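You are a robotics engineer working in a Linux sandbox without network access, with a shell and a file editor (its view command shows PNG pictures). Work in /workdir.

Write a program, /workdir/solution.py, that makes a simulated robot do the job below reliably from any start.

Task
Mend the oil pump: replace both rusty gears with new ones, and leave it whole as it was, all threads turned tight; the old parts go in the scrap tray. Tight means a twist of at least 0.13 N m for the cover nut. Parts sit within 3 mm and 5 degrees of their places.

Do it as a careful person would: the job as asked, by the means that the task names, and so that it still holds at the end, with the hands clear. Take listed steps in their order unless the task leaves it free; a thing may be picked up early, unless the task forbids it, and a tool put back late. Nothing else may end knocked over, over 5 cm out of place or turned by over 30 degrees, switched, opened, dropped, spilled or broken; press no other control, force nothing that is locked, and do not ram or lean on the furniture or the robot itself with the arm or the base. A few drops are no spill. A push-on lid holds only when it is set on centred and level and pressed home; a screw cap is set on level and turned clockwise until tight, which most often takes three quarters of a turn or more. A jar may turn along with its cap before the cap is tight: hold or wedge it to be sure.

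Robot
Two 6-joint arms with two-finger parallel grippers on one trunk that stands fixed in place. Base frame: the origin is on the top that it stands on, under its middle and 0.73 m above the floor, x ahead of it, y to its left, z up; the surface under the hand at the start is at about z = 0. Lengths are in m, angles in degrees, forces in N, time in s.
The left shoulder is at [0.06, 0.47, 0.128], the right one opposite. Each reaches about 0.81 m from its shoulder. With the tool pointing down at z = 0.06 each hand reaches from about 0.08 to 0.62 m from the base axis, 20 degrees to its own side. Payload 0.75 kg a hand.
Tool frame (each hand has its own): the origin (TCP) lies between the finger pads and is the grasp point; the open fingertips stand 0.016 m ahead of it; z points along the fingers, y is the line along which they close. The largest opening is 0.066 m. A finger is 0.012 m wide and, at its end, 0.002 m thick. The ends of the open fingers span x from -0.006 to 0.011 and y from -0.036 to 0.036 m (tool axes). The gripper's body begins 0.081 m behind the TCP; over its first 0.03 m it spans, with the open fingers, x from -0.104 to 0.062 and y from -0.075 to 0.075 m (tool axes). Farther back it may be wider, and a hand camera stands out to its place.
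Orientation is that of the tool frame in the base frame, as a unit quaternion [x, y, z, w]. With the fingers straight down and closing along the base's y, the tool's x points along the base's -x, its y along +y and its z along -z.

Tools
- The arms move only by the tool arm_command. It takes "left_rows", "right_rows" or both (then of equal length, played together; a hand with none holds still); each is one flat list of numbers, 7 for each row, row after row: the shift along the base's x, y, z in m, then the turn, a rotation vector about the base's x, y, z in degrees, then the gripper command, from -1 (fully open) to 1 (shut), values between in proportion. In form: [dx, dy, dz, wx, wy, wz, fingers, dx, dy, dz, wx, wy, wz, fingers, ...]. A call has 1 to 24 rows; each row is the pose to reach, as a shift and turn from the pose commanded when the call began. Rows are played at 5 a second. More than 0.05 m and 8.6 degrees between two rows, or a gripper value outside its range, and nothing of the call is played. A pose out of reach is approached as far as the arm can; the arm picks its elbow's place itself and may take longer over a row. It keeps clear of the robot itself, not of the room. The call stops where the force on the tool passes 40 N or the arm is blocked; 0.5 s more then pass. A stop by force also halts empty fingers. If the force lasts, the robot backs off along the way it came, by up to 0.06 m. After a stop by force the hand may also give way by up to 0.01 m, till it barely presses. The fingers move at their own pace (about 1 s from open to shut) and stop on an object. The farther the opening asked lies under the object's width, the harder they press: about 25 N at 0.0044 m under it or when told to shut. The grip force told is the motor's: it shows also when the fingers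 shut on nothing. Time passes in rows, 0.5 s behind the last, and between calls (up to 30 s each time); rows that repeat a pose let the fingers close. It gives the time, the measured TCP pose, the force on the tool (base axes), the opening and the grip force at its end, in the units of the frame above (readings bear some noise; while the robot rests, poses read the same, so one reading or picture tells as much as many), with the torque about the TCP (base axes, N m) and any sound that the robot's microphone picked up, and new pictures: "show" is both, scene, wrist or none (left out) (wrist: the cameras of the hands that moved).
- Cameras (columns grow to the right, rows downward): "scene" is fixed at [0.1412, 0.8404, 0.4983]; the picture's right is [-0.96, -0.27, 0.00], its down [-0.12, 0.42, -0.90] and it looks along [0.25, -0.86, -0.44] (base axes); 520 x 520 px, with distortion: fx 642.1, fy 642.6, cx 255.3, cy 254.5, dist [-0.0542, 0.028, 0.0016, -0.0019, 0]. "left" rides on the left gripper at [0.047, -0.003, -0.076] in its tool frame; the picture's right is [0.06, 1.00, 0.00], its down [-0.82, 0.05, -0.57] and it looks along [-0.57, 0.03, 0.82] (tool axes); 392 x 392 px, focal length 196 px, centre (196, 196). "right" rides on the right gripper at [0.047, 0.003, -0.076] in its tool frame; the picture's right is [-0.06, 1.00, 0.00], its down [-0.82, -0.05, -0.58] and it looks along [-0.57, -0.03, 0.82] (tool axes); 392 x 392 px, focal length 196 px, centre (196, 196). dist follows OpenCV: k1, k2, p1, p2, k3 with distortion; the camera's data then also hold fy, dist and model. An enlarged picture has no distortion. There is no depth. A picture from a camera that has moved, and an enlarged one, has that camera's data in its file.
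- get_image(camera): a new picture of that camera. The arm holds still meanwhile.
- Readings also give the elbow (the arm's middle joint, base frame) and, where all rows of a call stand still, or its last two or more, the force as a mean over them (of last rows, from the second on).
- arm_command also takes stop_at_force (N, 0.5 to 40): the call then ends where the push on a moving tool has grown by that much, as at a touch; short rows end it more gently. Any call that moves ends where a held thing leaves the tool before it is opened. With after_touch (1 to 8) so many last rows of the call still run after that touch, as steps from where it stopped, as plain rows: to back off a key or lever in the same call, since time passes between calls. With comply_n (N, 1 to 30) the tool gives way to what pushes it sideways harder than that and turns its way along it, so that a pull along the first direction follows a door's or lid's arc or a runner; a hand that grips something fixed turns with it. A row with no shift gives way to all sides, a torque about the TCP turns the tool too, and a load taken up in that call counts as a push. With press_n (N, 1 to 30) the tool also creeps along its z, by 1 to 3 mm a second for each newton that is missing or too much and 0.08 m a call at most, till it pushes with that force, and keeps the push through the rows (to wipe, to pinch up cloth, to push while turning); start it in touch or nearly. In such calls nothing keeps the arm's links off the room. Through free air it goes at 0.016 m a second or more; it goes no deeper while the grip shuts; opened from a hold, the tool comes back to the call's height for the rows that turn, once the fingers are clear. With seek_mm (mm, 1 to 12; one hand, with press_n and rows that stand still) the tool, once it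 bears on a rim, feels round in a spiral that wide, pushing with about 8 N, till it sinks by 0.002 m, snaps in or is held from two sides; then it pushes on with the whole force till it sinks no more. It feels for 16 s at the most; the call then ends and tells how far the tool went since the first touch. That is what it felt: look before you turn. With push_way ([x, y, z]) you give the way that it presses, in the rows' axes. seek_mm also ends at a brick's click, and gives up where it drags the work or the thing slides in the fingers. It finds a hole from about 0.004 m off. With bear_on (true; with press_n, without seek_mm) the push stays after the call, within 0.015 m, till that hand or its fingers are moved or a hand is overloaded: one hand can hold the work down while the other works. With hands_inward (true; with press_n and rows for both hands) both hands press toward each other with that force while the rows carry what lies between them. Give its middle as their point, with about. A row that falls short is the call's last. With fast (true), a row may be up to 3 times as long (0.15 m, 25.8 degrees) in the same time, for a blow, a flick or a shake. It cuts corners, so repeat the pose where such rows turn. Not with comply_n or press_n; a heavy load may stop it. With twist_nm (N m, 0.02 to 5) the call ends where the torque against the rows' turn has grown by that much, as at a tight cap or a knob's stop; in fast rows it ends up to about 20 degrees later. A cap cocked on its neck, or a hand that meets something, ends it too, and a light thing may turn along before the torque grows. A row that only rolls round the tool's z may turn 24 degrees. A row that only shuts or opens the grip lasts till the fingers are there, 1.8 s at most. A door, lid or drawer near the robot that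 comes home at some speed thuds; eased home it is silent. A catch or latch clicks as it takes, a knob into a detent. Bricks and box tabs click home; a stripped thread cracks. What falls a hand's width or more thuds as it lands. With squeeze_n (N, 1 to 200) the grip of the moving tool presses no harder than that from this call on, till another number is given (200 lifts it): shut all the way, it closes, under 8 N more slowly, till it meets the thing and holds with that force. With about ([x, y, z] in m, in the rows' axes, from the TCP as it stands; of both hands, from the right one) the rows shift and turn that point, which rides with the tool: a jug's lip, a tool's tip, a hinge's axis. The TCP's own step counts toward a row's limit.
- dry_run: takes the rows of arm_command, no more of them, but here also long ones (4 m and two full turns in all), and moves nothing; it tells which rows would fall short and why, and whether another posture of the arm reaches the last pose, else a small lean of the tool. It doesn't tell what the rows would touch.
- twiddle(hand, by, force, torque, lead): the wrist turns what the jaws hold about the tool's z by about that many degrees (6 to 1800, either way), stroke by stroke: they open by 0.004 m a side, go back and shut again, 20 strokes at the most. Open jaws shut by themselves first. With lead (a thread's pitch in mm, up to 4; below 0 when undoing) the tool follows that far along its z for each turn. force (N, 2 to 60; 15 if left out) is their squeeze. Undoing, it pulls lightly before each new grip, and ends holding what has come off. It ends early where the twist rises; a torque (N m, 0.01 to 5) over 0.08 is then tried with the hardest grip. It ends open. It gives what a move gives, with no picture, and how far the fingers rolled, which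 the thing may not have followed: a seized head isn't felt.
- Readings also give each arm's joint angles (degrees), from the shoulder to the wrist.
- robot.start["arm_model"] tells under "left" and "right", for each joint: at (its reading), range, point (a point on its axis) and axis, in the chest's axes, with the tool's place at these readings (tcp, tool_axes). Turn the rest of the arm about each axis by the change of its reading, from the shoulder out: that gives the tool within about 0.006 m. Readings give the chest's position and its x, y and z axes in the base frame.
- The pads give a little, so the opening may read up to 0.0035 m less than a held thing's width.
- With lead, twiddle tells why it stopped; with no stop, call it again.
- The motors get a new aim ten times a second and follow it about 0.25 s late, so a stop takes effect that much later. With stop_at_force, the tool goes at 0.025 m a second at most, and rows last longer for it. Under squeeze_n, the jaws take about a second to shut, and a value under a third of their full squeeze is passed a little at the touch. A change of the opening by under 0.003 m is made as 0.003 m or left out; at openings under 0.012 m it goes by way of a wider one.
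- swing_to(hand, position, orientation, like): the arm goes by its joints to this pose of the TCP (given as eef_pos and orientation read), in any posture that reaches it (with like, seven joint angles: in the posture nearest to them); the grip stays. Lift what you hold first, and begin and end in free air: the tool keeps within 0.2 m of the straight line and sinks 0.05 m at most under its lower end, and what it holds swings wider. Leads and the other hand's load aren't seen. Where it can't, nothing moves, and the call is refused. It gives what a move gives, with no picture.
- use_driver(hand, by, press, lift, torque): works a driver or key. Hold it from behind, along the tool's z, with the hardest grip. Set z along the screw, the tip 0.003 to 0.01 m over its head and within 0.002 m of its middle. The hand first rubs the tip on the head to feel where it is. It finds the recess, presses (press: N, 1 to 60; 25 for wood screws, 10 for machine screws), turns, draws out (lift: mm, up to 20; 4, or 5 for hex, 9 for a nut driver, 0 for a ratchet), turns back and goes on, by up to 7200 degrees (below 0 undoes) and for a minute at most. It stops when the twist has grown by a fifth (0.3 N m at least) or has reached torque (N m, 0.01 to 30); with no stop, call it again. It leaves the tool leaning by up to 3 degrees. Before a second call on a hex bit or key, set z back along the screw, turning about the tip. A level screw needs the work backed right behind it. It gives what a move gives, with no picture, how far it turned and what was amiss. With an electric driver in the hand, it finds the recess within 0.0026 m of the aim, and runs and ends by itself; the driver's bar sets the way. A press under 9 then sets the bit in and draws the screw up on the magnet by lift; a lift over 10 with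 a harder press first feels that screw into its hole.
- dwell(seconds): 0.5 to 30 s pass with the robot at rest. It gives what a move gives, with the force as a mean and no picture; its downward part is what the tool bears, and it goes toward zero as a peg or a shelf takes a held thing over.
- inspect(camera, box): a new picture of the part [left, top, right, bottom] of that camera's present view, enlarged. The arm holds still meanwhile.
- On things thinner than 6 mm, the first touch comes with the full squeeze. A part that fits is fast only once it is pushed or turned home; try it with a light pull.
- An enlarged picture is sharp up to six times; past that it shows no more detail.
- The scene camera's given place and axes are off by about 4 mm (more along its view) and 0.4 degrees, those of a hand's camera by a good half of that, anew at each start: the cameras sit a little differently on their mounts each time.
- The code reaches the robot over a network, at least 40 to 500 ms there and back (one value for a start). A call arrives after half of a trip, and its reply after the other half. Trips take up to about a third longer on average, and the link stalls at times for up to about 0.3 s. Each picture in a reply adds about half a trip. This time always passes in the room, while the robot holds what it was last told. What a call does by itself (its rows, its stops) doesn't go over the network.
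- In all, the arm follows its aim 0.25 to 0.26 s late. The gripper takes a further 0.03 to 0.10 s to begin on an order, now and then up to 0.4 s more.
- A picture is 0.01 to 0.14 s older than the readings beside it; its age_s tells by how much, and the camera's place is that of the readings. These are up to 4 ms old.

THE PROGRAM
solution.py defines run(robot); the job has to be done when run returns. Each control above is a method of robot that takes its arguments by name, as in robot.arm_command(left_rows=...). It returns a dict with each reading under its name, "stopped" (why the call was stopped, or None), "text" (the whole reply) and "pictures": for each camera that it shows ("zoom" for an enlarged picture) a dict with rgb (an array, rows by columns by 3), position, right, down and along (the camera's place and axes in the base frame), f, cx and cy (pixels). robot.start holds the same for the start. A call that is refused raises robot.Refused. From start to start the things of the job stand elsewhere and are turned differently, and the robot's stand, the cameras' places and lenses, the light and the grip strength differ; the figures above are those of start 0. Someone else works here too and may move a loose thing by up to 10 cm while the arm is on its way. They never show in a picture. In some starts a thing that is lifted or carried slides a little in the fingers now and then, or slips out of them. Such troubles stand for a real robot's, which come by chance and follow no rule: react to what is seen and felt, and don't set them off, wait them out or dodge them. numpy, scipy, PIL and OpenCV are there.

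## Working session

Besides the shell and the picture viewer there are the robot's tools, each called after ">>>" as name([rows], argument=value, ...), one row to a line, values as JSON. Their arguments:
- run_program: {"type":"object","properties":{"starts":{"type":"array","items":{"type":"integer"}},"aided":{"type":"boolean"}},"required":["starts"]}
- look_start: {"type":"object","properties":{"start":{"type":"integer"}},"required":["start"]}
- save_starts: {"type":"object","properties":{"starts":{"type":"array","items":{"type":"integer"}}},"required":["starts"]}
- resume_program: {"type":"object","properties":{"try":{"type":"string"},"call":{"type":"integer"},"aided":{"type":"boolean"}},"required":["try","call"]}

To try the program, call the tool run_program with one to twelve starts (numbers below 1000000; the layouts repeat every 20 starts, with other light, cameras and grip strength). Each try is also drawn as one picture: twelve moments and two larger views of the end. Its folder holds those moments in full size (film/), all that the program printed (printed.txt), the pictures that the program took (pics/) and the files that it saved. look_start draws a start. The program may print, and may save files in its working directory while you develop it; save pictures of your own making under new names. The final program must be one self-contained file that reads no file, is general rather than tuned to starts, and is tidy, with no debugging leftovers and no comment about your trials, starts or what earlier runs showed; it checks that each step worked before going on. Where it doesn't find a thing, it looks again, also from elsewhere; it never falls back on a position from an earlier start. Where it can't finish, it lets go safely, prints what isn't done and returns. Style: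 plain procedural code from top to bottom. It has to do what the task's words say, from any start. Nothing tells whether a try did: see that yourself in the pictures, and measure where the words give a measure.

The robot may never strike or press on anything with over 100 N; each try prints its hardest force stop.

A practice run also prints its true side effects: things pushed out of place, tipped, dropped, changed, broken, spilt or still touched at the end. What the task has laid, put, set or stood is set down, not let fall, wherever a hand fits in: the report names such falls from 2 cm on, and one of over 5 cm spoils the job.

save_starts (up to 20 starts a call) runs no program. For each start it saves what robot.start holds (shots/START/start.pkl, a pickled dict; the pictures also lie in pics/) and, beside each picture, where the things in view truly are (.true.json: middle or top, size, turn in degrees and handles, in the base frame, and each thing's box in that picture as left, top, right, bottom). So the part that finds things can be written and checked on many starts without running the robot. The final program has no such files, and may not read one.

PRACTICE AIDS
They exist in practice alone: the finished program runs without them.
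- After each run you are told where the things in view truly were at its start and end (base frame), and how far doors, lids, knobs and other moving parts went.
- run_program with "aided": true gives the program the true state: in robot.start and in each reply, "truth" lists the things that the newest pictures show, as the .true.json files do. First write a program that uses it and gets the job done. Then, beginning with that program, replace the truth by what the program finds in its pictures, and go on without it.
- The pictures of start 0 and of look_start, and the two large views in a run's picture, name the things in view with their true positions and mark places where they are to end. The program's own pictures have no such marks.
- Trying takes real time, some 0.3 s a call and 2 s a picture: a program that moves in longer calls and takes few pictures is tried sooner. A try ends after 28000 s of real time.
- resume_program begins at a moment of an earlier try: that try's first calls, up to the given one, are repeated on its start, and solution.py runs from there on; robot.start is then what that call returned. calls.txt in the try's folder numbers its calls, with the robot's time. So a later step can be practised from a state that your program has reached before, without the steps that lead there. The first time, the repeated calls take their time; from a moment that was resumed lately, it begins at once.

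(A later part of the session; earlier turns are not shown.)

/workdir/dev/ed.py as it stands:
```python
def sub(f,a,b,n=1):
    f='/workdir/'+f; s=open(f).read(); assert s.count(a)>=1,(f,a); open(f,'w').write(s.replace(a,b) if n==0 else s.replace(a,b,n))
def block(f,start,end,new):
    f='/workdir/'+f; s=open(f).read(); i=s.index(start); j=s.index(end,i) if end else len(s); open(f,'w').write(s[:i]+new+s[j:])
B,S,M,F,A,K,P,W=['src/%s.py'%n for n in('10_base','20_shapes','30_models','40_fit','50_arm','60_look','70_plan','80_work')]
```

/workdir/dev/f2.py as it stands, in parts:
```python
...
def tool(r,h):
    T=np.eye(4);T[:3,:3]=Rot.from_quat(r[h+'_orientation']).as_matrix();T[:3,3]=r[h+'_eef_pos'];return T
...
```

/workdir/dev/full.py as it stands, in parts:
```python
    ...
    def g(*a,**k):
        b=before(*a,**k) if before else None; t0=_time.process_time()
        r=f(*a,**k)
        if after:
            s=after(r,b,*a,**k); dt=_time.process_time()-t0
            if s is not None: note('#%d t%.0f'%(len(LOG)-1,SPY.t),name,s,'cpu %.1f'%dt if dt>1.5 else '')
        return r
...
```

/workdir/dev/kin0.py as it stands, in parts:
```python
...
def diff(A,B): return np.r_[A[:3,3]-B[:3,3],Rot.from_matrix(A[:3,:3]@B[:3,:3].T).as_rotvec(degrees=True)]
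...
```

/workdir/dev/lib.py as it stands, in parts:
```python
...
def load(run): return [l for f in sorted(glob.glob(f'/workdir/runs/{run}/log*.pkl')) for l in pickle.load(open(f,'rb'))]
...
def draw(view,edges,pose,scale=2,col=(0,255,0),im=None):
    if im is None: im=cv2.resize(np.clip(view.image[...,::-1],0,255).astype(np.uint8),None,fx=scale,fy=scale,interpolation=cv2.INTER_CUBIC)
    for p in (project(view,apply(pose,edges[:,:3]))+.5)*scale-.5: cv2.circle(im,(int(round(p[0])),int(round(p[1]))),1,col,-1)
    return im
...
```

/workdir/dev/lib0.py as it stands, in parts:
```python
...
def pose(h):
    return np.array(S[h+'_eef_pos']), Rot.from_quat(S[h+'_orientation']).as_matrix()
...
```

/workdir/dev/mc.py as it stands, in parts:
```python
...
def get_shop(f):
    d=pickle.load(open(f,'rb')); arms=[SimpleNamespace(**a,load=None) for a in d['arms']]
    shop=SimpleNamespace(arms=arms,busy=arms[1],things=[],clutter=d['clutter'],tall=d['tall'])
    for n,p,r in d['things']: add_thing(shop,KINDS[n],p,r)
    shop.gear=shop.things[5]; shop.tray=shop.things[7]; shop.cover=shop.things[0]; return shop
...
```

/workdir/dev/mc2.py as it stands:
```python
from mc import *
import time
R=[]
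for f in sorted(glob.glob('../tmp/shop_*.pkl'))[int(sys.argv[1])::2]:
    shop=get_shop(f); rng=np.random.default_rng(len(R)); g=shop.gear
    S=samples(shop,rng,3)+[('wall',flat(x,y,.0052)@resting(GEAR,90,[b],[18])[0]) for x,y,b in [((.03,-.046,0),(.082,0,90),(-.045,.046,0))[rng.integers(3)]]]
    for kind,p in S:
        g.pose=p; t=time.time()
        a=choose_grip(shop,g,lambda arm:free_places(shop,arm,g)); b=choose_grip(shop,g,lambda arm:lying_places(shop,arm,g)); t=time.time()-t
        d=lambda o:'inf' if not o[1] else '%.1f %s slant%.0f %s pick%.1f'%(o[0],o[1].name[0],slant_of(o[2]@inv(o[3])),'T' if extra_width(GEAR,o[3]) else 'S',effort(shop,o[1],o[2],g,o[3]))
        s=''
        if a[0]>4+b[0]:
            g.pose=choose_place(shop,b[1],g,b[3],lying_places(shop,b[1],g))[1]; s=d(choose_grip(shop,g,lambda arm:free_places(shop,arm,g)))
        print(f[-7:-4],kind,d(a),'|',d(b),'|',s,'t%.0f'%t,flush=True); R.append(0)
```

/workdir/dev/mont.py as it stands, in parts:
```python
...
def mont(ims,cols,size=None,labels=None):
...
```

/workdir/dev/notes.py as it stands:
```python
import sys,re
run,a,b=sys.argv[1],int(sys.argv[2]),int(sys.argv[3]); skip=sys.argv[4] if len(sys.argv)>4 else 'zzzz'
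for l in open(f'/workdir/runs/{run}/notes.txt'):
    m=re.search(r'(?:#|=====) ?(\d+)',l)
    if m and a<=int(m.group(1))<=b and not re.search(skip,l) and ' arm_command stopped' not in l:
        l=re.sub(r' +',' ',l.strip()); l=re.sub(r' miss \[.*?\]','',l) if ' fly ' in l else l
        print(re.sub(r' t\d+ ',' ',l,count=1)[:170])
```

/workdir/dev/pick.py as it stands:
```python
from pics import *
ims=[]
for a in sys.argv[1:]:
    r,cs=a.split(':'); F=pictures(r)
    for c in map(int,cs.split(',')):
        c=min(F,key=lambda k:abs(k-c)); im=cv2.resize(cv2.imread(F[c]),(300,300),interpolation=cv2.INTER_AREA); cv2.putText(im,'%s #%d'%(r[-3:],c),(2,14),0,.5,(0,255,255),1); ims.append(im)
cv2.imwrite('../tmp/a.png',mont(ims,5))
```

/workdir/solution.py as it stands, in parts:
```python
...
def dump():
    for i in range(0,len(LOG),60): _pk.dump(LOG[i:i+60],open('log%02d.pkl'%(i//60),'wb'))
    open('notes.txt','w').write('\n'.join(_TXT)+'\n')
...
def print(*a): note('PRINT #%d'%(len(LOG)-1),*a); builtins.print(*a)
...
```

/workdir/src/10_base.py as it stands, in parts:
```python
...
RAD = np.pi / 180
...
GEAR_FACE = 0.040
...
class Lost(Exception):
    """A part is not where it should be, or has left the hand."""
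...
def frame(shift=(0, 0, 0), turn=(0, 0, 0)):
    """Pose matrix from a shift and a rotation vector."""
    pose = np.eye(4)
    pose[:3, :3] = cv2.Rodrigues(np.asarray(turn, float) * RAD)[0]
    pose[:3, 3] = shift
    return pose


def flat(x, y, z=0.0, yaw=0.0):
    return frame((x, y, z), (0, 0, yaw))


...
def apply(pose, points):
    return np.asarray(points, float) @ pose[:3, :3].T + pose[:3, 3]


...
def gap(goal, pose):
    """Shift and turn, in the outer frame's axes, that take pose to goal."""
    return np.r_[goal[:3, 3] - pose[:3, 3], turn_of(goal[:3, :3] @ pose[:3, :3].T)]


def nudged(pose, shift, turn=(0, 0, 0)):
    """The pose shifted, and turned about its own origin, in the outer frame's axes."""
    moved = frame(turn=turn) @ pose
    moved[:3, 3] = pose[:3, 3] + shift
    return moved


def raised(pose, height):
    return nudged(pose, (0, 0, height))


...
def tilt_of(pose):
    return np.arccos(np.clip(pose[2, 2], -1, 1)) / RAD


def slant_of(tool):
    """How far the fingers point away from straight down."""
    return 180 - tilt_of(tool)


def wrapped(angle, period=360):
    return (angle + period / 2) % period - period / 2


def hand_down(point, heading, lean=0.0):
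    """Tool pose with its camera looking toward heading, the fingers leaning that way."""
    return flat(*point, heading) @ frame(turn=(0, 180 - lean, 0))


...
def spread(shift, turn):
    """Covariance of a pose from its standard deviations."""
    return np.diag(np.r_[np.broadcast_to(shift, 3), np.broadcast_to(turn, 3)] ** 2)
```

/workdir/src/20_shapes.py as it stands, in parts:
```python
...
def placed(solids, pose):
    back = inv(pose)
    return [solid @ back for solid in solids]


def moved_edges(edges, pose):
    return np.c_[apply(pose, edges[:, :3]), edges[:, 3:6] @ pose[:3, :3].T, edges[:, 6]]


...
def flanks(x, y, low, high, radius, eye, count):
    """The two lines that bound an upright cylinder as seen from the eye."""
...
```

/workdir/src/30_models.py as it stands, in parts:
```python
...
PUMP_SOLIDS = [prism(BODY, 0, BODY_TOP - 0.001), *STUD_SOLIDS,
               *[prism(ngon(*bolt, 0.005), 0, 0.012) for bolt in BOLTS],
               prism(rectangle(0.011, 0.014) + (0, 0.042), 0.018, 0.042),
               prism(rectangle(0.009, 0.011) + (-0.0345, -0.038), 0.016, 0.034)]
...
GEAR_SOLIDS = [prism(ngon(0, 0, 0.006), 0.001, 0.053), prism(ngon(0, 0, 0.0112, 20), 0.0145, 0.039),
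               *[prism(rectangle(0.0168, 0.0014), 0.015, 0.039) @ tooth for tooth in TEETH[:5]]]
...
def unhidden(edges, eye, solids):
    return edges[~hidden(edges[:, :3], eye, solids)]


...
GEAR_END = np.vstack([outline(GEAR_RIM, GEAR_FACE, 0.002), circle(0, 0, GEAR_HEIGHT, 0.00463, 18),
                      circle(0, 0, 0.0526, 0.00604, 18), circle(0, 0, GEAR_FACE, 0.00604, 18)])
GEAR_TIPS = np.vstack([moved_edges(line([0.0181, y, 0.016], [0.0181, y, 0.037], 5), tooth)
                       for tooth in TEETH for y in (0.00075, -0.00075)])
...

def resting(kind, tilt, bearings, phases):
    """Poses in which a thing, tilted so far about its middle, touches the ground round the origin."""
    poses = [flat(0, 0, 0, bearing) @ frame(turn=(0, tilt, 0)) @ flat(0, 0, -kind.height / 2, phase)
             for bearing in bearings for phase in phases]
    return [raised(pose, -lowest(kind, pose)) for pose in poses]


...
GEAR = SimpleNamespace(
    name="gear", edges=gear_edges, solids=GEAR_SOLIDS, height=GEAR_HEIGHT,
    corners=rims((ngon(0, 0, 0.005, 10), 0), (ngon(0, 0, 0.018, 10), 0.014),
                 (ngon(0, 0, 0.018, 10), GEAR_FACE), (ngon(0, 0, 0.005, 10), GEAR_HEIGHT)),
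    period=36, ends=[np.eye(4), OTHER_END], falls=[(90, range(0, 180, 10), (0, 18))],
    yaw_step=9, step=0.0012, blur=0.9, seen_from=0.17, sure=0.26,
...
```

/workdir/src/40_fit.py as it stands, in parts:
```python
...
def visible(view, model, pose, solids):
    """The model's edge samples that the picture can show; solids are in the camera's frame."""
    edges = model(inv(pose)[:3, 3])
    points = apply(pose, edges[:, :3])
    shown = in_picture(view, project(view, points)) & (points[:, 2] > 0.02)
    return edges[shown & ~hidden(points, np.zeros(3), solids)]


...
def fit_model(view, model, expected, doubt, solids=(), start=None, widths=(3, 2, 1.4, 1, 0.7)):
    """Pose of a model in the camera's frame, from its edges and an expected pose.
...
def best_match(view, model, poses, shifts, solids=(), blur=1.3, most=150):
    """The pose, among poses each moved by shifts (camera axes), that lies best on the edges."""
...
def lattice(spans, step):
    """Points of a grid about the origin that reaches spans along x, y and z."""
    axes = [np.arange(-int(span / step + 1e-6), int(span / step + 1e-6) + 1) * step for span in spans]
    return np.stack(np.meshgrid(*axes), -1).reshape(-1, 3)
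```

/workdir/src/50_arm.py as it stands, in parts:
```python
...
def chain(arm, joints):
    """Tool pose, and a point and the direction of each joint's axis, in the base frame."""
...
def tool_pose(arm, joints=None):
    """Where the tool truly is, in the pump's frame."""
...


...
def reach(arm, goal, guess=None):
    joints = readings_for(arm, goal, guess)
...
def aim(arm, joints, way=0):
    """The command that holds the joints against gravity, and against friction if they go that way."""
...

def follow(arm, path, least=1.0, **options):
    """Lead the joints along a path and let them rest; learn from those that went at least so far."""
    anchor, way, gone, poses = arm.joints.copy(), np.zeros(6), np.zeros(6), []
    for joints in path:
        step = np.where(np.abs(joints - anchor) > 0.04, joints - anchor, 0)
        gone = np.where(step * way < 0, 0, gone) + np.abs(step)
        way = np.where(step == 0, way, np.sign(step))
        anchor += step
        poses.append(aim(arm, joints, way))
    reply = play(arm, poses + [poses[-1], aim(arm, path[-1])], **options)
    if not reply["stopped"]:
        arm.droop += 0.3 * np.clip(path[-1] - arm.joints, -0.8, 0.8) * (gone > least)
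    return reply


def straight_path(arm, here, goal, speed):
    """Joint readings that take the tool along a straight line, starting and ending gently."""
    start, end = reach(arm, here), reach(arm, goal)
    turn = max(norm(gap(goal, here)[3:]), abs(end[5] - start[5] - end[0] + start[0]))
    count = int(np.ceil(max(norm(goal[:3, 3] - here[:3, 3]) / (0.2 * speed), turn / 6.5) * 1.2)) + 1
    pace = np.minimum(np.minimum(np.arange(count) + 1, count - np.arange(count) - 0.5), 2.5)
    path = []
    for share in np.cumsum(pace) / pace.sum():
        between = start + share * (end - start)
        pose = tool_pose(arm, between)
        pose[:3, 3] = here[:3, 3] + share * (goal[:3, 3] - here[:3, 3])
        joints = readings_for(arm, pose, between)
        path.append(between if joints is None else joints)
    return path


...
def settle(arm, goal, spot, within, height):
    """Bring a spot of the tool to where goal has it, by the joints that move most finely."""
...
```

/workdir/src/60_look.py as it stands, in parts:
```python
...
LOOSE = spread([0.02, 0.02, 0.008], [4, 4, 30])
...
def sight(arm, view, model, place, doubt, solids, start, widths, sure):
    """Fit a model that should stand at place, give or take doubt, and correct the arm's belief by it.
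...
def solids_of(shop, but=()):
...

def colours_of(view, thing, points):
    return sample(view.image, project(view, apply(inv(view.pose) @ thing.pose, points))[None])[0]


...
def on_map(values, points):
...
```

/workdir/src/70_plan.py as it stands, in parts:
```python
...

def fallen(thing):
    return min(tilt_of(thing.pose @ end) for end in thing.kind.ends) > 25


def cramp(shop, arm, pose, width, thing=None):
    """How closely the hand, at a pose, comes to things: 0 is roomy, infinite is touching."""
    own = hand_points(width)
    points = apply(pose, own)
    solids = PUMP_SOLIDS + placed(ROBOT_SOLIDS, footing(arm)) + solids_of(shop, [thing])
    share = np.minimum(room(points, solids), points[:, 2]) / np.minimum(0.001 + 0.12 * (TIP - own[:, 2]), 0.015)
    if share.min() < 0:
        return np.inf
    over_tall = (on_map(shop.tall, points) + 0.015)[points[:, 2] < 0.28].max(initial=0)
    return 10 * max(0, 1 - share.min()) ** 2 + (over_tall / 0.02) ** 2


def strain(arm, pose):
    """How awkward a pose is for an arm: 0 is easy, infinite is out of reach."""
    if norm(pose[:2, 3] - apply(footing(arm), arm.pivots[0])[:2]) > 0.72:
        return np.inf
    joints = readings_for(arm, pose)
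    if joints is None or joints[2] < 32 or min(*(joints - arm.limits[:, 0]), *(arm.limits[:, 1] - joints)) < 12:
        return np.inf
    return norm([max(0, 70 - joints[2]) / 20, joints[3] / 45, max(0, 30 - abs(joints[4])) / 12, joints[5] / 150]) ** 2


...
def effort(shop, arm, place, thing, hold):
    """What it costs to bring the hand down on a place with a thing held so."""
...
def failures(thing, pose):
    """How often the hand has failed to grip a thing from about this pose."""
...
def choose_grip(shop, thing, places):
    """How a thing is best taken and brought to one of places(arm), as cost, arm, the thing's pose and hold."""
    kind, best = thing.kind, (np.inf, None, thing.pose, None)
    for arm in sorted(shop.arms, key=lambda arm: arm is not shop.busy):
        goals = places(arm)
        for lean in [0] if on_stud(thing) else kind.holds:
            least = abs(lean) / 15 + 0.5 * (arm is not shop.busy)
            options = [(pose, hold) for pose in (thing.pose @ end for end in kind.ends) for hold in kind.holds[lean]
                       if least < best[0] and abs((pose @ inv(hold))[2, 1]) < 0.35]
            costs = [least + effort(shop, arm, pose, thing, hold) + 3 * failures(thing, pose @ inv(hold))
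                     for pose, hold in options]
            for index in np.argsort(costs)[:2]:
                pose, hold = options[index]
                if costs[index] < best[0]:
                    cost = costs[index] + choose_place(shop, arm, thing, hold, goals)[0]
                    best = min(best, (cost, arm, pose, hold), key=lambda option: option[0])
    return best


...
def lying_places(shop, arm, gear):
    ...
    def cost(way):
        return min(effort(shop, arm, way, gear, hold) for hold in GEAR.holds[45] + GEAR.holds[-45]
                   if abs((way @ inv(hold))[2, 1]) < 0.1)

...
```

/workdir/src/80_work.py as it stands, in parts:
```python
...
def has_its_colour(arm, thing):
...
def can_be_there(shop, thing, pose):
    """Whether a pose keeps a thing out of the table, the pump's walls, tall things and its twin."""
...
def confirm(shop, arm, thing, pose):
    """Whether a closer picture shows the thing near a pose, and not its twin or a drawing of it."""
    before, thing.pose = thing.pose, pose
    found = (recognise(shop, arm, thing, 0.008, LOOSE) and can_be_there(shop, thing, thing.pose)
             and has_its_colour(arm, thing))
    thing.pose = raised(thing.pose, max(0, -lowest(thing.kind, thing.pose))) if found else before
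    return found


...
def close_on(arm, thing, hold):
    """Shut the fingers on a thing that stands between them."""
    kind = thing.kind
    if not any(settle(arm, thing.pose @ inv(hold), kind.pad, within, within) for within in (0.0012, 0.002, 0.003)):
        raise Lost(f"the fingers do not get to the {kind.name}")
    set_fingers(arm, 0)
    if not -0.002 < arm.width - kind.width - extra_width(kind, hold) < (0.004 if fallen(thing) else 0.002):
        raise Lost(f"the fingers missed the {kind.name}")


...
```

View /workdir/tmp/a.png

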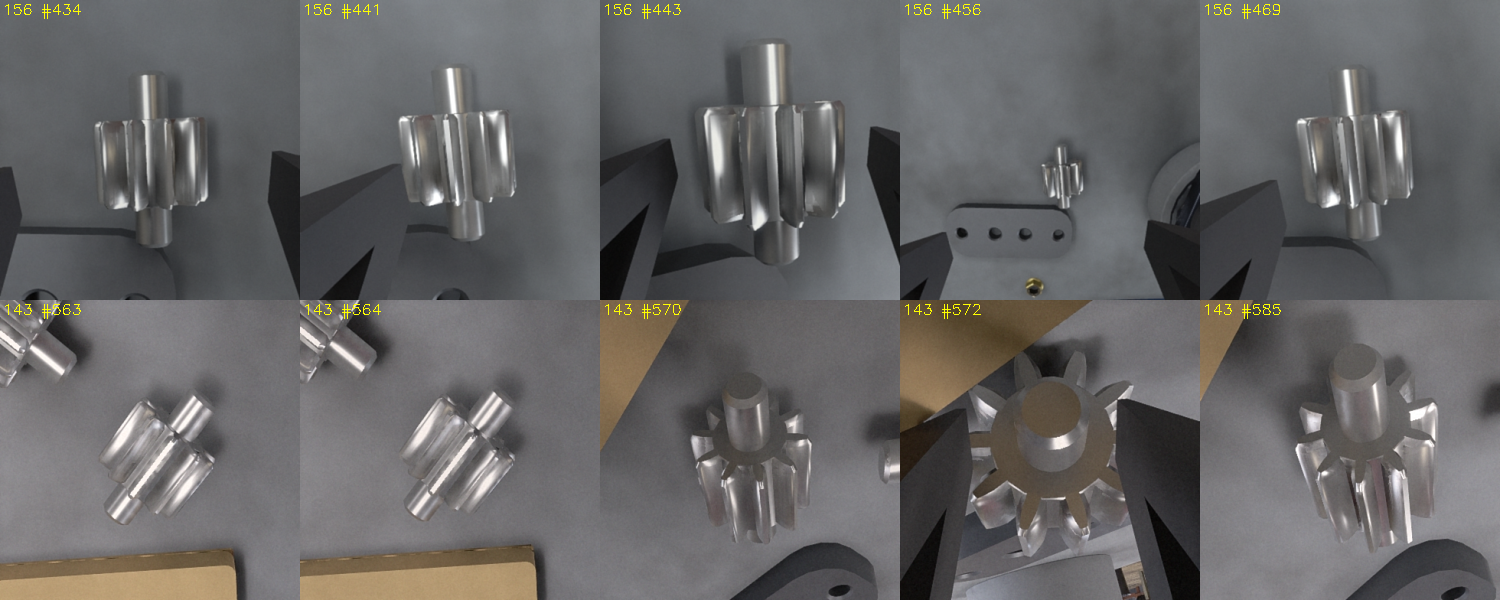

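```bash
cd /workdir/dev && cat > lyviews.py <<'E'
# replay a logged run; save every recognise() of a lying gear with its inputs and the truth
import sys,pickle,copy,types,numpy as np
run=sys.argv[1]
G={'__name__':'x'}; exec(open('/workdir/runs/%s/solution.py'%run).read(),G)
L=G['_load'](run)[:720]; G['_load']=lambda r:L; G['RESUME']=(run,len(L)); out=[]; last={}
G['builtins']=types.SimpleNamespace(print=lambda *a:0)
la=G['look_at']; rec=G['recognise']
def look_at(*a):
    v=la(*a); last['v']=copy.copy(v); return v
def recognise(shop,arm,thing,span,doubt=None):
    prior=thing.pose.copy(); r=rec(shop,arm,thing,span,*([] if doubt is None else [doubt]))
    if thing.kind.name=='gear':
        n=len(G['LOG'])-1; v=last['v']; v.tensors={}; v.image=v.image.astype(np.float16)
        T=[(G['apply'](np.linalg.inv(G['_P']),t['centre']),t) for t in L[n][2].get('truth',[]) if t['name'].endswith(' gear') and 'centre' in t]
        out.append(dict(run=run,n=n,view=v,prior=prior,span=span,ok=r,found=G['_FOUND'][0],pose=thing.pose.copy(),truth=T,rusty=thing.rusty,solids=G['solids_of'](shop,[thing]),P=G['_P']))
    return r
G['look_at']=look_at; G['recognise']=recognise
try: G['experiment'](G['Spy'](types.SimpleNamespace(start=L[0][2],Refused=KeyError)))
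except (AttributeError,RuntimeError) as e: print(e)
pickle.dump(out,open('/workdir/tmp/ly_%s.pkl'%run,'wb')); print(run,len(out))
E
export OMP_NUM_THREADS=1; (for s in 156 143 166 171 160 164 173 157; do echo 027_start$s; done | xargs -P2 -n1 python3 lyviews.py) > ../tmp/o1 2>&1; cat ../tmp/o1
```

```text
Still running in the background as job /tmp/bash_jobs.1000/b064047c9856 (pid 6833).
```

```bash
sleep 420; cat /workdir/tmp/o1
```

```text
'types.SimpleNamespace' object has no attribute 'inspect'
027_start156 67
027_start166 60
'types.SimpleNamespace' object has no attribute 'inspect'
027_start143 150
027_start171 67
'types.SimpleNamespace' object has no attribute 'arm_command'
027_start160 45
'types.SimpleNamespace' object has no attribute 'arm_command'
027_start164 41
```

```bash
cd /workdir/dev; while [ ! -f /tmp/bash_jobs.1000/b064047c9856/rc ]; do sleep 10; done; cat > lb0.py <<'E'
from lib import *
D=[]
for f in sorted(glob.glob('../tmp/ly_*.pkl')):
    for d in pickle.load(open(f,'rb')):
        c=apply(d['prior'],(0,0,.027)); eye=d['view'].pose[:3,3]
        near=sorted(((norm(np.cross(p-eye,(c-eye)/norm(c-eye))),norm(p-c),i) for i,(p,t) in enumerate(d['truth'])))
        d['side'],d['dist']=near[0][:2] if near else (1,1)
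        if near: d['tc'],d['t']=d['truth'][near[0][2]]
        d['cls']='neg' if d['side']>.035 else 'other'
        if d['side']<.012 and d['dist']<.016:
            t=d['t'].get('tilt',0); t=min(t,180-t); pt=tilt_of(d['prior']); pt=min(pt,180-pt)
            if abs(t-pt)<15: d['cls']='lying' if t>70 else 'up' if t<5 else 'cocked'
        e=apply(inv(d['prior']),eye)-(0,0,.027); d['rise']=abs(e[2])/norm(e)
        if d['cls']!='other': D.append(d)
pickle.dump(D,open('../tmp/lb.pkl','wb'))
from collections import Counter
print(Counter((d['cls'],d['rise']<.45) for d in D)); print([d['t'] for d in D if d['cls']=='lying'][0])
for lo,hi in((0,.2),(.2,.45),(.45,.7),(.7,1)): print(lo,np.sort([d['found'] for d in D if d['cls']=='lying' and lo<=d['rise']<hi]))
print(np.sort([d['found'] for d in D if d['cls']=='neg'])[-25:])
E
python3 lb0.py
```

```text
Counter({('up', np.False_): 129, ('neg', np.True_): 99, ('lying', np.True_): 94, ('lying', np.False_): 76, ('neg', np.False_): 69, ('cocked', np.True_): 14, ('cocked', np.False_): 7, ('up', np.True_): 1})
{'name': 'rusty gear', 'centre': [0.129, -0.061, 0.018], 'size': [0.036, 0.034, 0.054], 'yaw': 87.0, 'tilt': 90, 'foot_top_z': [-0.003, 0.039]}
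0 [0.15 0.17 0.17 0.21 0.22 0.23 0.23 0.24 0.24 0.25 0.25 0.26 0.27 0.27 0.29 0.29 0.31 0.32 0.32 0.32 0.32 0.34 0.34 0.34 0.36 0.36 0.36 0.41 0.41 0.43 0.44 0.45 0.45 0.46 0.46 0.46 0.46 0.48 0.48
 0.48 0.51 0.51 0.51 0.52 0.53 0.53 0.53 0.54 0.55 0.56 0.57 0.57 0.57 0.58 0.6  0.61]
0.2 [0.07 0.15 0.17 0.19 0.2  0.27 0.28 0.29 0.29 0.3  0.32 0.39 0.39 0.41 0.41 0.41 0.42 0.44 0.44 0.45 0.46 0.47 0.48 0.48 0.48 0.5  0.52 0.52 0.52 0.54 0.54 0.55 0.55 0.58 0.59 0.6  0.62 0.64]
0.45 [0.26 0.3  0.45 0.45 0.45 0.46 0.47 0.48 0.5  0.5  0.51 0.51 0.51 0.51 0.52 0.52 0.52 0.53 0.54 0.54 0.55 0.55 0.55 0.56 0.56 0.56 0.57 0.57 0.58 0.59 0.6  0.61 0.62 0.62 0.64 0.67 0.68]
0.7 [0.11 0.47 0.48 0.48 0.48 0.5  0.5  0.5  0.5  0.5  0.51 0.51 0.51 0.51 0.51 0.52 0.52 0.52 0.53 0.54 0.55 0.55 0.55 0.55 0.57 0.57 0.58 0.58 0.58 0.59 0.6  0.6  0.61 0.63 0.65 0.66 0.68 0.68 0.69]
[0.26 0.27 0.28 0.28 0.29 0.29 0.29 0.3  0.31 0.32 0.35 0.36 0.38 0.49 0.51 0.53 0.56 0.57 0.59 0.62 0.64 0.66 0.66 0.67 0.67]
```

```bash
cd /workdir/dev; cat > lb1.py <<'E'
from lib import *
D=[d for d in pickle.load(open('../tmp/lb.pkl','rb')) if d['cls']=='lying' and d['rise']<.45 and d['found']<.35][::2]; ims=[]
for d in D[:15]:
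    v=d['view']; v.image=v.image.astype(np.float32); back=inv(v.pose); sol=v.fingers+placed(PUMP_SOLIDS+d['solids'],back)
    ax=d['prior'][:3,2]; b=np.arctan2(ax[1],ax[0])/RAD; F=[]
    for ph in range(0,36,6):
      for db in(-5,0,5):
        p=flat(*d['tc'],b+db)@frame(turn=(0,90,0))@flat(0,0,-.027,ph)
        st,sc=best_match(v,GEAR.edges,[back@p],lattice([.008,.008,0],.0005)@back[:3,:3].T,sol,2.0)
        q,_,f=fit_model(v,GEAR.edges,st,spread(.004,4),sol,widths=(3,2,1.4,1)); F.append((f,sc,ph,q))
    f,sc,ph,q=max(F,key=lambda x:x[0])
    im=draw(v,visible(v,GEAR.edges,q,sol),q,300/len(v.image)); cv2.putText(im,'%s %d %.2f>%.2f ph%d'%(d['run'][-3:],d['n'],d['found'],f,ph),(2,14),0,.5,(0,255,255),1); ims.append(im)
cv2.imwrite('../tmp/a.png',mont(ims,5)); print(v.image.shape)
E
python3 lb1.py
```

```text
(392, 392, 3)
```

View /workdir/tmp/a.png

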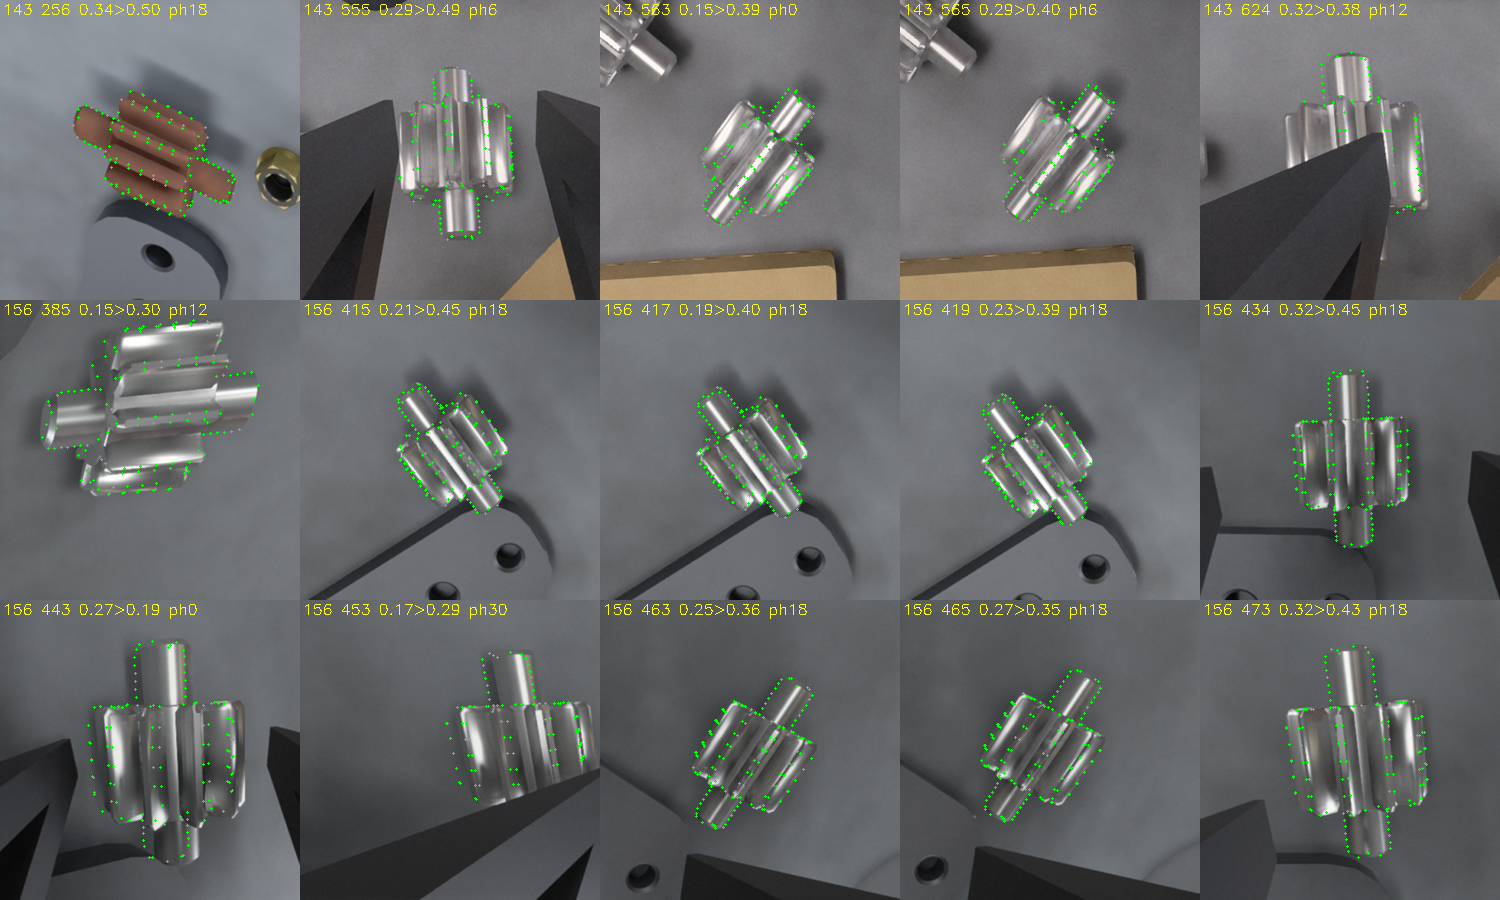

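```bash
cd /workdir/dev; cat > lb2.py <<'E'
from lib import *
import time
D=[d for d in pickle.load(open('../tmp/lb.pkl','rb')) if (d['cls'] in('lying','cocked') and d['rise']<.5) or (d['cls']=='neg' and d['found']<.45 and 25<tilt_of(d['prior'])<155)][int(sys.argv[1])::2]
def edges2(eye):
    edges = [GEAR_TIPS]
    for end in GEAR.ends:
        local = apply(end, eye)
        rise = (local[2] - GEAR_FACE) / norm(local - (0, 0, GEAR_FACE))
        if rise > -0.6:
            stub = flanks(0, 0, 0.041, 0.052, 0.00604, local, 6 if rise > 0.45 else 14)
            edges.append(moved_edges(np.vstack([GEAR_END[::1 if rise > 0.45 else 4], stub]), end))
    return unhidden(np.vstack(edges), eye, GEAR_SOLIDS)
def go(d,mode,model):
    v=d['view']; back=inv(v.pose); sol=v.fingers+placed(PUMP_SOLIDS+d['solids'],back); span=d['span']; pr=d['prior']
    poses=[back@raised(pr@flat(0,0,0,y),z) for z in(-span/3,0,span/3) for y in range(-18,19,9)]
    sh=lattice([span,span,0],span/16)@back[:3,:3].T
    if mode==0: S=[best_match(v,model,poses,sh,sol,2.0)[0]]
    else: S=[best_match(v,model,[p],sh,sol,2.0)[0] for p in poses]
    if mode>=2: S+=poses
    if mode>=3: S+=[best_match(v,model,[p],sh,sol,1.0)[0] for p in poses]
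    fit=lambda s:fit_model(v,model,back@pr,LOOSE,sol,s,(3,2,1.4,1))
    r=max(map(fit,S),key=lambda f:f[2])
    if mode: r=fit(r[0])
    return r[2],apply(r[0],(0,0,.027))
R=[]
for d in D:
    d['view'].image=d['view'].image.astype(np.float32)
    R.append((d['cls'],[go(d,m,mod) for mod in(gear_edges,edges2) for m in range(4)])); d['view']=None
pickle.dump(R,open('../tmp/lb2_%s.pkl'%sys.argv[1],'wb'))
E
export OMP_NUM_THREADS=1; timeout 570 python3 lb2.py 0 & timeout 570 python3 lb2.py 1; wait; cat > lb3.py <<'E'
from lib import *
R=[r for k in'01' for r in pickle.load(open('../tmp/lb2_%s.pkl'%k,'rb'))]
for m in range(len(R[0][1])):
    P=[(r[m][0],norm(np.cross(r[m][1],ref/norm(ref))),abs(norm(r[m][1])-norm(ref))) for c,r in R if c!='neg' for ref in[max(r,key=lambda x:x[0])[1]]]; P=np.array(P); N=np.array([r[m][0] for c,r in R if c=='neg'])
    print(m,'pos pct',np.percentile(P[:,0],[5,10,25,50]),'side>1.5mm',(P[:,1]>.0015).sum(),'depth>3',(P[:,2]>.003).sum(),'of',len(P),'neg',np.percentile(N,[50,75,90,97]),len(N),'| thr .26: %d %d  .32: %d %d'%((P[:,0]<.26).sum(),(N>.26).sum(),(P[:,0]<.32).sum(),(N>.32).sum()))
E
python3 lb3.py
```

```text
0 pos pct [0.17 0.2  0.29 0.41] side>1.5mm 6 depth>3 27 of 111 neg [0.15 0.19 0.27 0.3 ] 112 | thr .26: 21 14  .32: 40 3
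1 pos pct [0.26 0.31 0.37 0.44] side>1.5mm 6 depth>3 9 of 111 neg [0.17 0.23 0.28 0.34] 112 | thr .26: 6 18  .32: 13 5
2 pos pct [0.28 0.31 0.38 0.44] side>1.5mm 2 depth>3 3 of 111 neg [0.17 0.23 0.28 0.34] 112 | thr .26: 4 18  .32: 13 5
3 pos pct [0.28 0.31 0.38 0.44] side>1.5mm 2 depth>3 3 of 111 neg [0.18 0.23 0.29 0.38] 112 | thr .26: 4 19  .32: 13 7
4 pos pct [0.18 0.21 0.33 0.43] side>1.5mm 13 depth>3 23 of 111 neg [0.16 0.24 0.35 0.4 ] 112 | thr .26: 19 21  .32: 27 17
5 pos pct [0.25 0.28 0.39 0.45] side>1.5mm 10 depth>3 9 of 111 neg [0.19 0.26 0.37 0.42] 112 | thr .26: 10 28  .32: 12 19
6 pos pct [0.25 0.33 0.39 0.46] side>1.5mm 5 depth>3 7 of 111 neg [0.19 0.27 0.37 0.42] 112 | thr .26: 10 30  .32: 11 20
7 pos pct [0.25 0.33 0.4  0.46] side>1.5mm 4 depth>3 6 of 111 neg [0.19 0.27 0.38 0.45] 112 | thr .26: 10 30  .32: 11 19
```

```bash
cd /workdir/dev; grep -h "recognise nut True" ../runs/019_*/notes.txt | grep -E "tilt (9[0-9]|8[0-9]|1[0-9][0-9]|7[0-9])" | awk '{print $6}' | sort | tr '\n' ' '; cat > p12.py <<'E'
from ed import *
block(K,'def recognise(','def colours_of(','''def recognise(shop, arm, thing, span, doubt=None, margin=0.0):
    """Measure a thing that should be within span of its place; tells whether it is.

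    Shiny teeth seen from the side match in many ways, so a fallen thing is fitted from many starts.
    """
    kind, view = thing.kind, look_at(arm, thing, span + 0.004)
    doubt, back, widths = thing.doubt if doubt is None else doubt, inv(view.pose), (3, 2, 1.4, 1)
    solids = view.fingers + placed(PUMP_SOLIDS + solids_of(shop, [thing]), back)
    steps = min(kind.period / 2, 120 * span / np.abs(kind.corners[:, :2]).max()) // kind.yaw_step
    poses = [back @ raised(thing.pose @ flat(0, 0, 0, yaw), z) for z in (-span / 3, 0, span / 3)
             for yaw in np.arange(-steps, steps + 1) * kind.yaw_step]
    shifts = lattice([span, span, 0], span / 16) @ back[:3, :3].T
    if fallen(thing):
        starts = poses + [best_match(view, kind.edges, [pose], shifts, solids, 2.0)[0] for pose in poses]
        fits = [fit_model(view, kind.edges, back @ thing.pose, LOOSE, solids, start, widths) for start in starts]
        start = max(fits, key=lambda fit: fit[2])[0]
    else:
        start = best_match(view, kind.edges, poses, shifts, solids, 2.0)[0]
    pose = sight(arm, view, kind.edges, thing.pose, doubt, solids, start, widths, kind.sure + margin)
    if pose is not None:
        thing.pose = pose
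    return pose is not None


'''.replace('from many starts','from many guesses'))
# move fallen() next to the other things that describe poses
sub(P,'''def fallen(thing):
    return min(tilt_of(thing.pose @ end) for end in thing.kind.ends) > 25


''','')
sub(M,'''def resting(kind''','''def fallen(thing):
    return min(tilt_of(thing.pose @ end) for end in thing.kind.ends) > 25


def resting(kind''')
sub(W,'''    found = (recognise(shop, arm, thing, 0.008, LOOSE) and can_be_there(shop, thing, thing.pose)
             and has_its_colour(arm, thing))
''','''    found = (recognise(shop, arm, thing, 0.008, LOOSE, 0.04 * fallen(thing))
             and can_be_there(shop, thing, thing.pose) and has_its_colour(arm, thing))
''')
sub(A,'''    turn = max(norm(gap(goal, here)[3:]), abs(end[5] - start[5] - end[0] + start[0]))
''','''    stages = [chain(arm, joints)[0] for joints in np.linspace(start, end, 7)]
    turn = 6 * max(norm(gap(stage, following)[3:]) for stage, following in zip(stages, stages[1:]))
''')
sub(P,'''    if joints is None or joints[2] < 32 or min(*(joints - arm.limits[:, 0]), *(arm.limits[:, 1] - joints)) < 12:
        return np.inf
    return norm([max(0, 70 - joints[2]) / 20, joints[3] / 45, max(0, 30 - abs(joints[4])) / 12, joints[5] / 150]) ** 2
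''','''    if joints is None or min(joints[2] - 20, joints[4], *(joints - arm.limits[:, 0]), *(arm.limits[:, 1] - joints)) < 12:
        return np.inf
    return norm([max(0, 70 - joints[2]) / 20, joints[3] / 45, max(0, 30 - joints[4]) / 12, joints[5] / 150]) ** 2
''')
sub(P,'''    if joints is None or min(joints[2] - 20, joints[4], *(joints - arm.limits[:, 0]), *(arm.limits[:, 1] - joints)) < 12:
''','''    low, high = arm.limits.T
    if joints is None or joints[2] < 32 or joints[4] < 14 or min(*(joints - low), *(high - joints)) < 12:
''')
sub(P,'''    return 10 * max(0, 1 - share.min()) ** 2 + (over_tall / 0.02) ** 2
''','''    over_clutter = (on_map(shop.clutter, points) > -0.006) & (points[:, 2] < 0.032) & (own[:, 2] < -0.02)
    return 10 * max(0, 1 - share.min()) ** 2 + (over_tall / 0.02) ** 2 + 8 * over_clutter.any()
''')
sub(P,'''abs((pose @ inv(hold))[2, 1]) < 0.35]
            costs = [least + effort(shop, arm, pose, thing, hold) + 3 * failures(thing, pose @ inv(hold))
                     for pose, hold in options]
''','''cant_of(pose @ inv(hold)) < (38 if kind is GEAR else 20)]
            costs = [least + effort(shop, arm, pose, thing, hold) + 3 * failures(thing, pose @ inv(hold))
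                     + (cant_of(pose @ inv(hold)) / 25) ** 2 for pose, hold in options]
''')
sub(P,'''if abs((way @ inv(hold))[2, 1]) < 0.1)''','''if cant_of(way @ inv(hold)) < 5)''')
sub(B,'''def wrapped(''','''def cant_of(tool):
    """How far the line along which the fingers close is out of level."""
    return np.arcsin(min(1, abs(tool[2, 1]))) / RAD


def wrapped(''')
sub(W,'''    kind = thing.kind
    if not any(settle(arm, thing.pose @ inv(hold), kind.pad, within, within) for within in (0.0012, 0.002, 0.003)):
        raise Lost(f"the fingers do not get to the {kind.name}")
''','''    kind, goal = thing.kind, thing.pose @ inv(hold)
    for within in (0.0012, 0.002, 0.003):
        if settle(arm, goal, kind.pad, within, within):
            break
        if within == 0.003 or tool_pose(arm)[2, 3] - goal[2, 3] > 0.006:
            raise Lost(f"the fingers do not get to the {kind.name}")
''')
E
python3 p12.py; ./final.sh; cat > mc3.py <<'E'
from mc import *
# row sizes along random paths between allowed poses, old and new count
shop=get_shop('../tmp/shop_022_start120.pkl'); rng=np.random.default_rng(0); W=[]
for arm in shop.arms:
    def rp(lean):
        while 1:
            p=hand_down((*rng.uniform(-.4,.4,2),rng.uniform(.03,.3)),rng.uniform(0,360),rng.uniform(-lean,lean))@frame(turn=(rng.uniform(-lean,lean)*.6,0,0))
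            if slant_of(p)<57 and strain(arm,p)<12: return p
    for lean in(1,20,55):
        w=[]
        for _ in range(60):
            a,b=rp(lean),rp(lean); path=[reach(arm,a)]+straight_path(arm,a,b,.22); T=[chain(arm,j)[0] for j in path]
            s,e=path[0],path[-1]; old=int(np.ceil(max(norm(b[:3,3]-a[:3,3])/.044,max(norm(gap(a,b)[3:]),abs(e[5]-s[5]-e[0]+s[0]))/6.5)*1.2))+1
            w.append((max(norm(gap(x,y)[3:]) for x,y in zip(T,T[1:])),max(norm(gap(x,y)[:3]) for x,y in zip(T,T[1:]))*1000,np.abs(np.diff(path,axis=0)).max(),min(j[4] for j in path),(len(path)-1)/old))
        w=np.array(w); print(arm.name,lean,'max',w.max(0),'min',w.min(0),'mean',w.mean(0))
E
python3 mc3.py
```

```text
0.37 0.39 0.4 0.41 0.42 0.43 0.47 0.53 0.53 0.54 0.54 0.55 0.55 0.56 0.56 0.57 0.58 0.59 0.6 0.61 0.61 0.76 0.8 0.8 0.8 0.8 0.8 0.8 0.81 unused ['run']
long []
1762 lines
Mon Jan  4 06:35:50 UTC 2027
left 1 max [  6.47  45.01  30.91 100.04   1.07] min [ 0.32  2.56  3.11 48.4   0.95] mean [ 4.89 21.91  7.81 69.92  1.  ]
left 20 max [  6.02  39.84  17.58 101.18   1.17] min [ 2.49  1.73  3.71 37.54  0.94] mean [ 5.37 16.7   6.47 70.72  1.03]
left 55 max [ 6.01 41.86 30.05 99.3   1.93] min [ 1.69  1.76  2.98 17.33  0.67] mean [ 5.32 16.24  6.58 63.06  1.07]
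right 1 max [ 6.51 47.75 14.58 92.76  1.09] min [ 0.42  1.02  3.57 50.11  0.92] mean [ 5.11 21.41  6.86 70.76  1.  ]
right 20 max [ 5.86 47.52 12.46 94.57  1.2 ] min [ 1.4   1.61  3.63 43.76  0.95] mean [ 5.01 21.28  6.73 69.03  1.02]
right 55 max [  5.9   40.66  14.65 103.04   1.27] min [ 2.74  0.9   2.98 17.27  0.75] mean [ 5.47 17.38  5.88 57.89  1.05]
```

```bash
cd /workdir/dev; cat > p13.py <<'E'
from ed import *
sub(A,'''def follow(arm''','''def steps_to(goal, pose):
    """Poses that lead to a goal, as few as the limits of a row allow."""
    way = gap(goal, pose).reshape(2, 3)
    count = int(max(norm(way, axis=1) / (0.049, 8.4))) + 1
    return [nudged(pose, *(way * (k + 1) / count)) for k in range(count)]


def follow(arm''')
sub(A,'''        poses.append(aim(arm, joints, way))
''','''        poses += steps_to(aim(arm, joints, way), poses[-1] if poses else arm.command)
''')
E
python3 p13.py; ./final.sh; export OMP_NUM_THREADS=1; timeout 500 python3 mc2.py 0 > ../tmp/o1 2>&1 & timeout 500 python3 mc2.py 1 > ../tmp/o2 2>&1; wait; cat ../tmp/o1 ../tmp/o2 | awk -F'|' '{split($2,b," "); split($3,c," "); if (b[1]=="inf"||b[1]>7.5||c[1]=="inf"||c[1]+0>8.5) print; n++; if(c[2]!="") m++} END{print n,m}'
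cat > mc4.py <<'E'
from mc import *
for f,c,b,t in(('022_start126',(-.291,-.062,.018),0,90),('022_start126',(-.291,-.062,.018),20,90),('022_start111',(.035,-.093,.021),60,49),('022_start111',(.035,-.093,.021),-100,49)):
    shop=get_shop('../tmp/shop_%s.pkl'%f); g=shop.gear; g.pose=flat(*c,b)@frame(turn=(0,t,0))@flat(0,0,-.027,18)
    for pl in(free_places,lying_places):
        o=choose_grip(shop,g,lambda arm:pl(shop,arm,g)); print('inf' if not o[1] else '%.1f %s slant%.0f cant%.0f'%(o[0],o[1].name[0],slant_of(o[2]@inv(o[3])),cant_of(o[2]@inv(o[3]))),end=' | ')
    print()
E
python3 mc4.py; python3 notes.py 027_start171 514 556 'detect|gear False|sight_pump' | cut -c1-140; python3 pick.py 027_start171:513,518,520,527,540 027_start166:523,524,525
```

```text
unused ['run']
long []
1769 lines
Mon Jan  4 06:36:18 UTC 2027
111 wall 14.2 l slant35 S pick7.0 | 7.6 l slant22 S pick1.4 | 8.4 l slant35 S pick1.1 t6
134 wall 29.2 r slant55 S pick22.3 | 13.3 r slant28 S pick7.9 | 6.8 r slant45 S pick2.0 t5
136 far 12.6 l slant43 S pick5.7 | 6.7 l slant28 S pick0.4 | 9.5 l slant40 S pick2.8 t5
148 wall inf | 12.1 r slant41 S pick5.0 | 6.6 r slant45 S pick1.9 t4
135 wall inf | 8.5 r slant41 S pick1.2 | 5.2 r slant45 S pick1.3 t4
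137 near 34.4 l slant43 S pick27.6 | 7.8 r slant18 T pick1.0 | 6.0 r slant45 S pick1.4 t5
139 far 38.8 r slant43 S pick32.3 | 8.2 r slant18 T pick1.5 | 6.5 r slant45 S pick1.8 t6
147 near 19.8 l slant40 S pick12.3 | 6.6 l slant18 T pick0.3 | 12.4 l slant45 S pick6.5 t6
147 far inf | 6.4 l slant18 T pick0.2 | 12.8 l slant45 S pick6.5 t5
150 near 14.5 r slant35 S pick1.5 | 7.0 r slant35 S pick1.5 | 14.5 r slant35 S pick1.4 t7
150 far inf | 6.1 r slant25 T pick0.2 | 15.4 r slant45 S pick10.2 t6
150 wall inf | 9.2 r slant41 S pick1.6 | 14.5 r slant35 S pick1.4 t4
64 38
16.5 l slant39 cant18 | 9.1 l slant41 cant36 | 
10.7 l slant43 cant18 | 5.6 l slant22 cant0 | 
3.4 r slant35 cant13 | 3.6 r slant35 cant13 | 
inf | inf | 
#514 confirm gear True from (55.5 -87.6 -0.0 y173.7 t49.1)
#514 hunt gear(55.9 -87.6 4.4 y-6.2 t49.2)ERR [-0.2 -0.2 1.1] y2 tilt 131 cpu 58.2
# 515 get_image taken
#515 WHERE bright gear [([-16.0, -1.0, 39.0], 180), ([40.0, -75.0, 21.0], 131)]
#515 choose_grip cost 4.0 left slant 36
#515 choose_grip cost 4.3 left slant 36 cpu 3.3
#515 choose_grip cost 4.0 left slant 36
#516 fly r (396.8 169.6 279.0) h128 lean0 q[8, -28, 107, 0, 101, -26] calls 1
#517 fly l (17.0 -60.7 100.1) h127 lean33 q[76, 19, 95, 37, 48, 79] calls 1
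#518 recognise gear True 0.53 (56.9 -86.9 3.5 y-6.4 t49.5) ERR [0.7 0.6 0.1] y2 tilt 131
PRINT #520 Trying again: the gear is not between the fingers.
#527 fly l (-477.0 45.7 282.4) h68 lean1 q[7, -26, 106, 4, 100, -25] calls 2
#528 fly r (105.7 -58.7 212.9) h-150 lean20 q[80, -13, 110, 11, 66, -38] calls 1
#540 recognise gear True 0.28 (53.7 -92.8 0.4 y-140.7 t56.8) ERR [-3.6 -3.2 -5.8] y3 tilt 131
#541 confirm gear True from (54.7 -93.5 2.1 y-143.4 t58.0)
#541 hunt gear(53.7 -92.8 7.3 y3.3 t56.8)ERR [-3.6 -3.2 1.1] y3 tilt 131 cpu 55.4
# 542 get_image taken
#542 WHERE bright gear [([-16.0, -1.0, 39.0], 180), ([35.0, -93.0, 21.0], 131)]
#542 choose_grip NONE
#542 choose_grip NONE cpu 2.9
#542 choose_grip NONE
PRINT #542 Trying again: no hand can get at the gear.
#545 fly r (103.0 -63.4 213.2) h-150 lean20 q[81, -13, 110, 10, 66, -37] calls 1
#552 recognise gear True 0.29 (54.6 -92.0 2.0 y-140.7 t57.6) ERR [-2.9 -2.5 -4.6] y3 tilt 131
#553 confirm gear True from (60.5 -87.4 14.1 y-143.4 t56.7)
#553 hunt gear(54.6 -92.0 7.6 y3.3 t57.6)ERR [-2.9 -2.5 1.1] y3 tilt 131 cpu 53.1
# 554 get_image taken
#554 WHERE bright gear [([-16.0, -1.0, 39.0], 180), ([35.0, -93.0, 21.0], 131)]
#554 choose_grip NONE
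#554 choose_grip NONE cpu 3.1
#554 choose_grip NONE
PRINT #554 Trying again: no hand can get at the gear.
```

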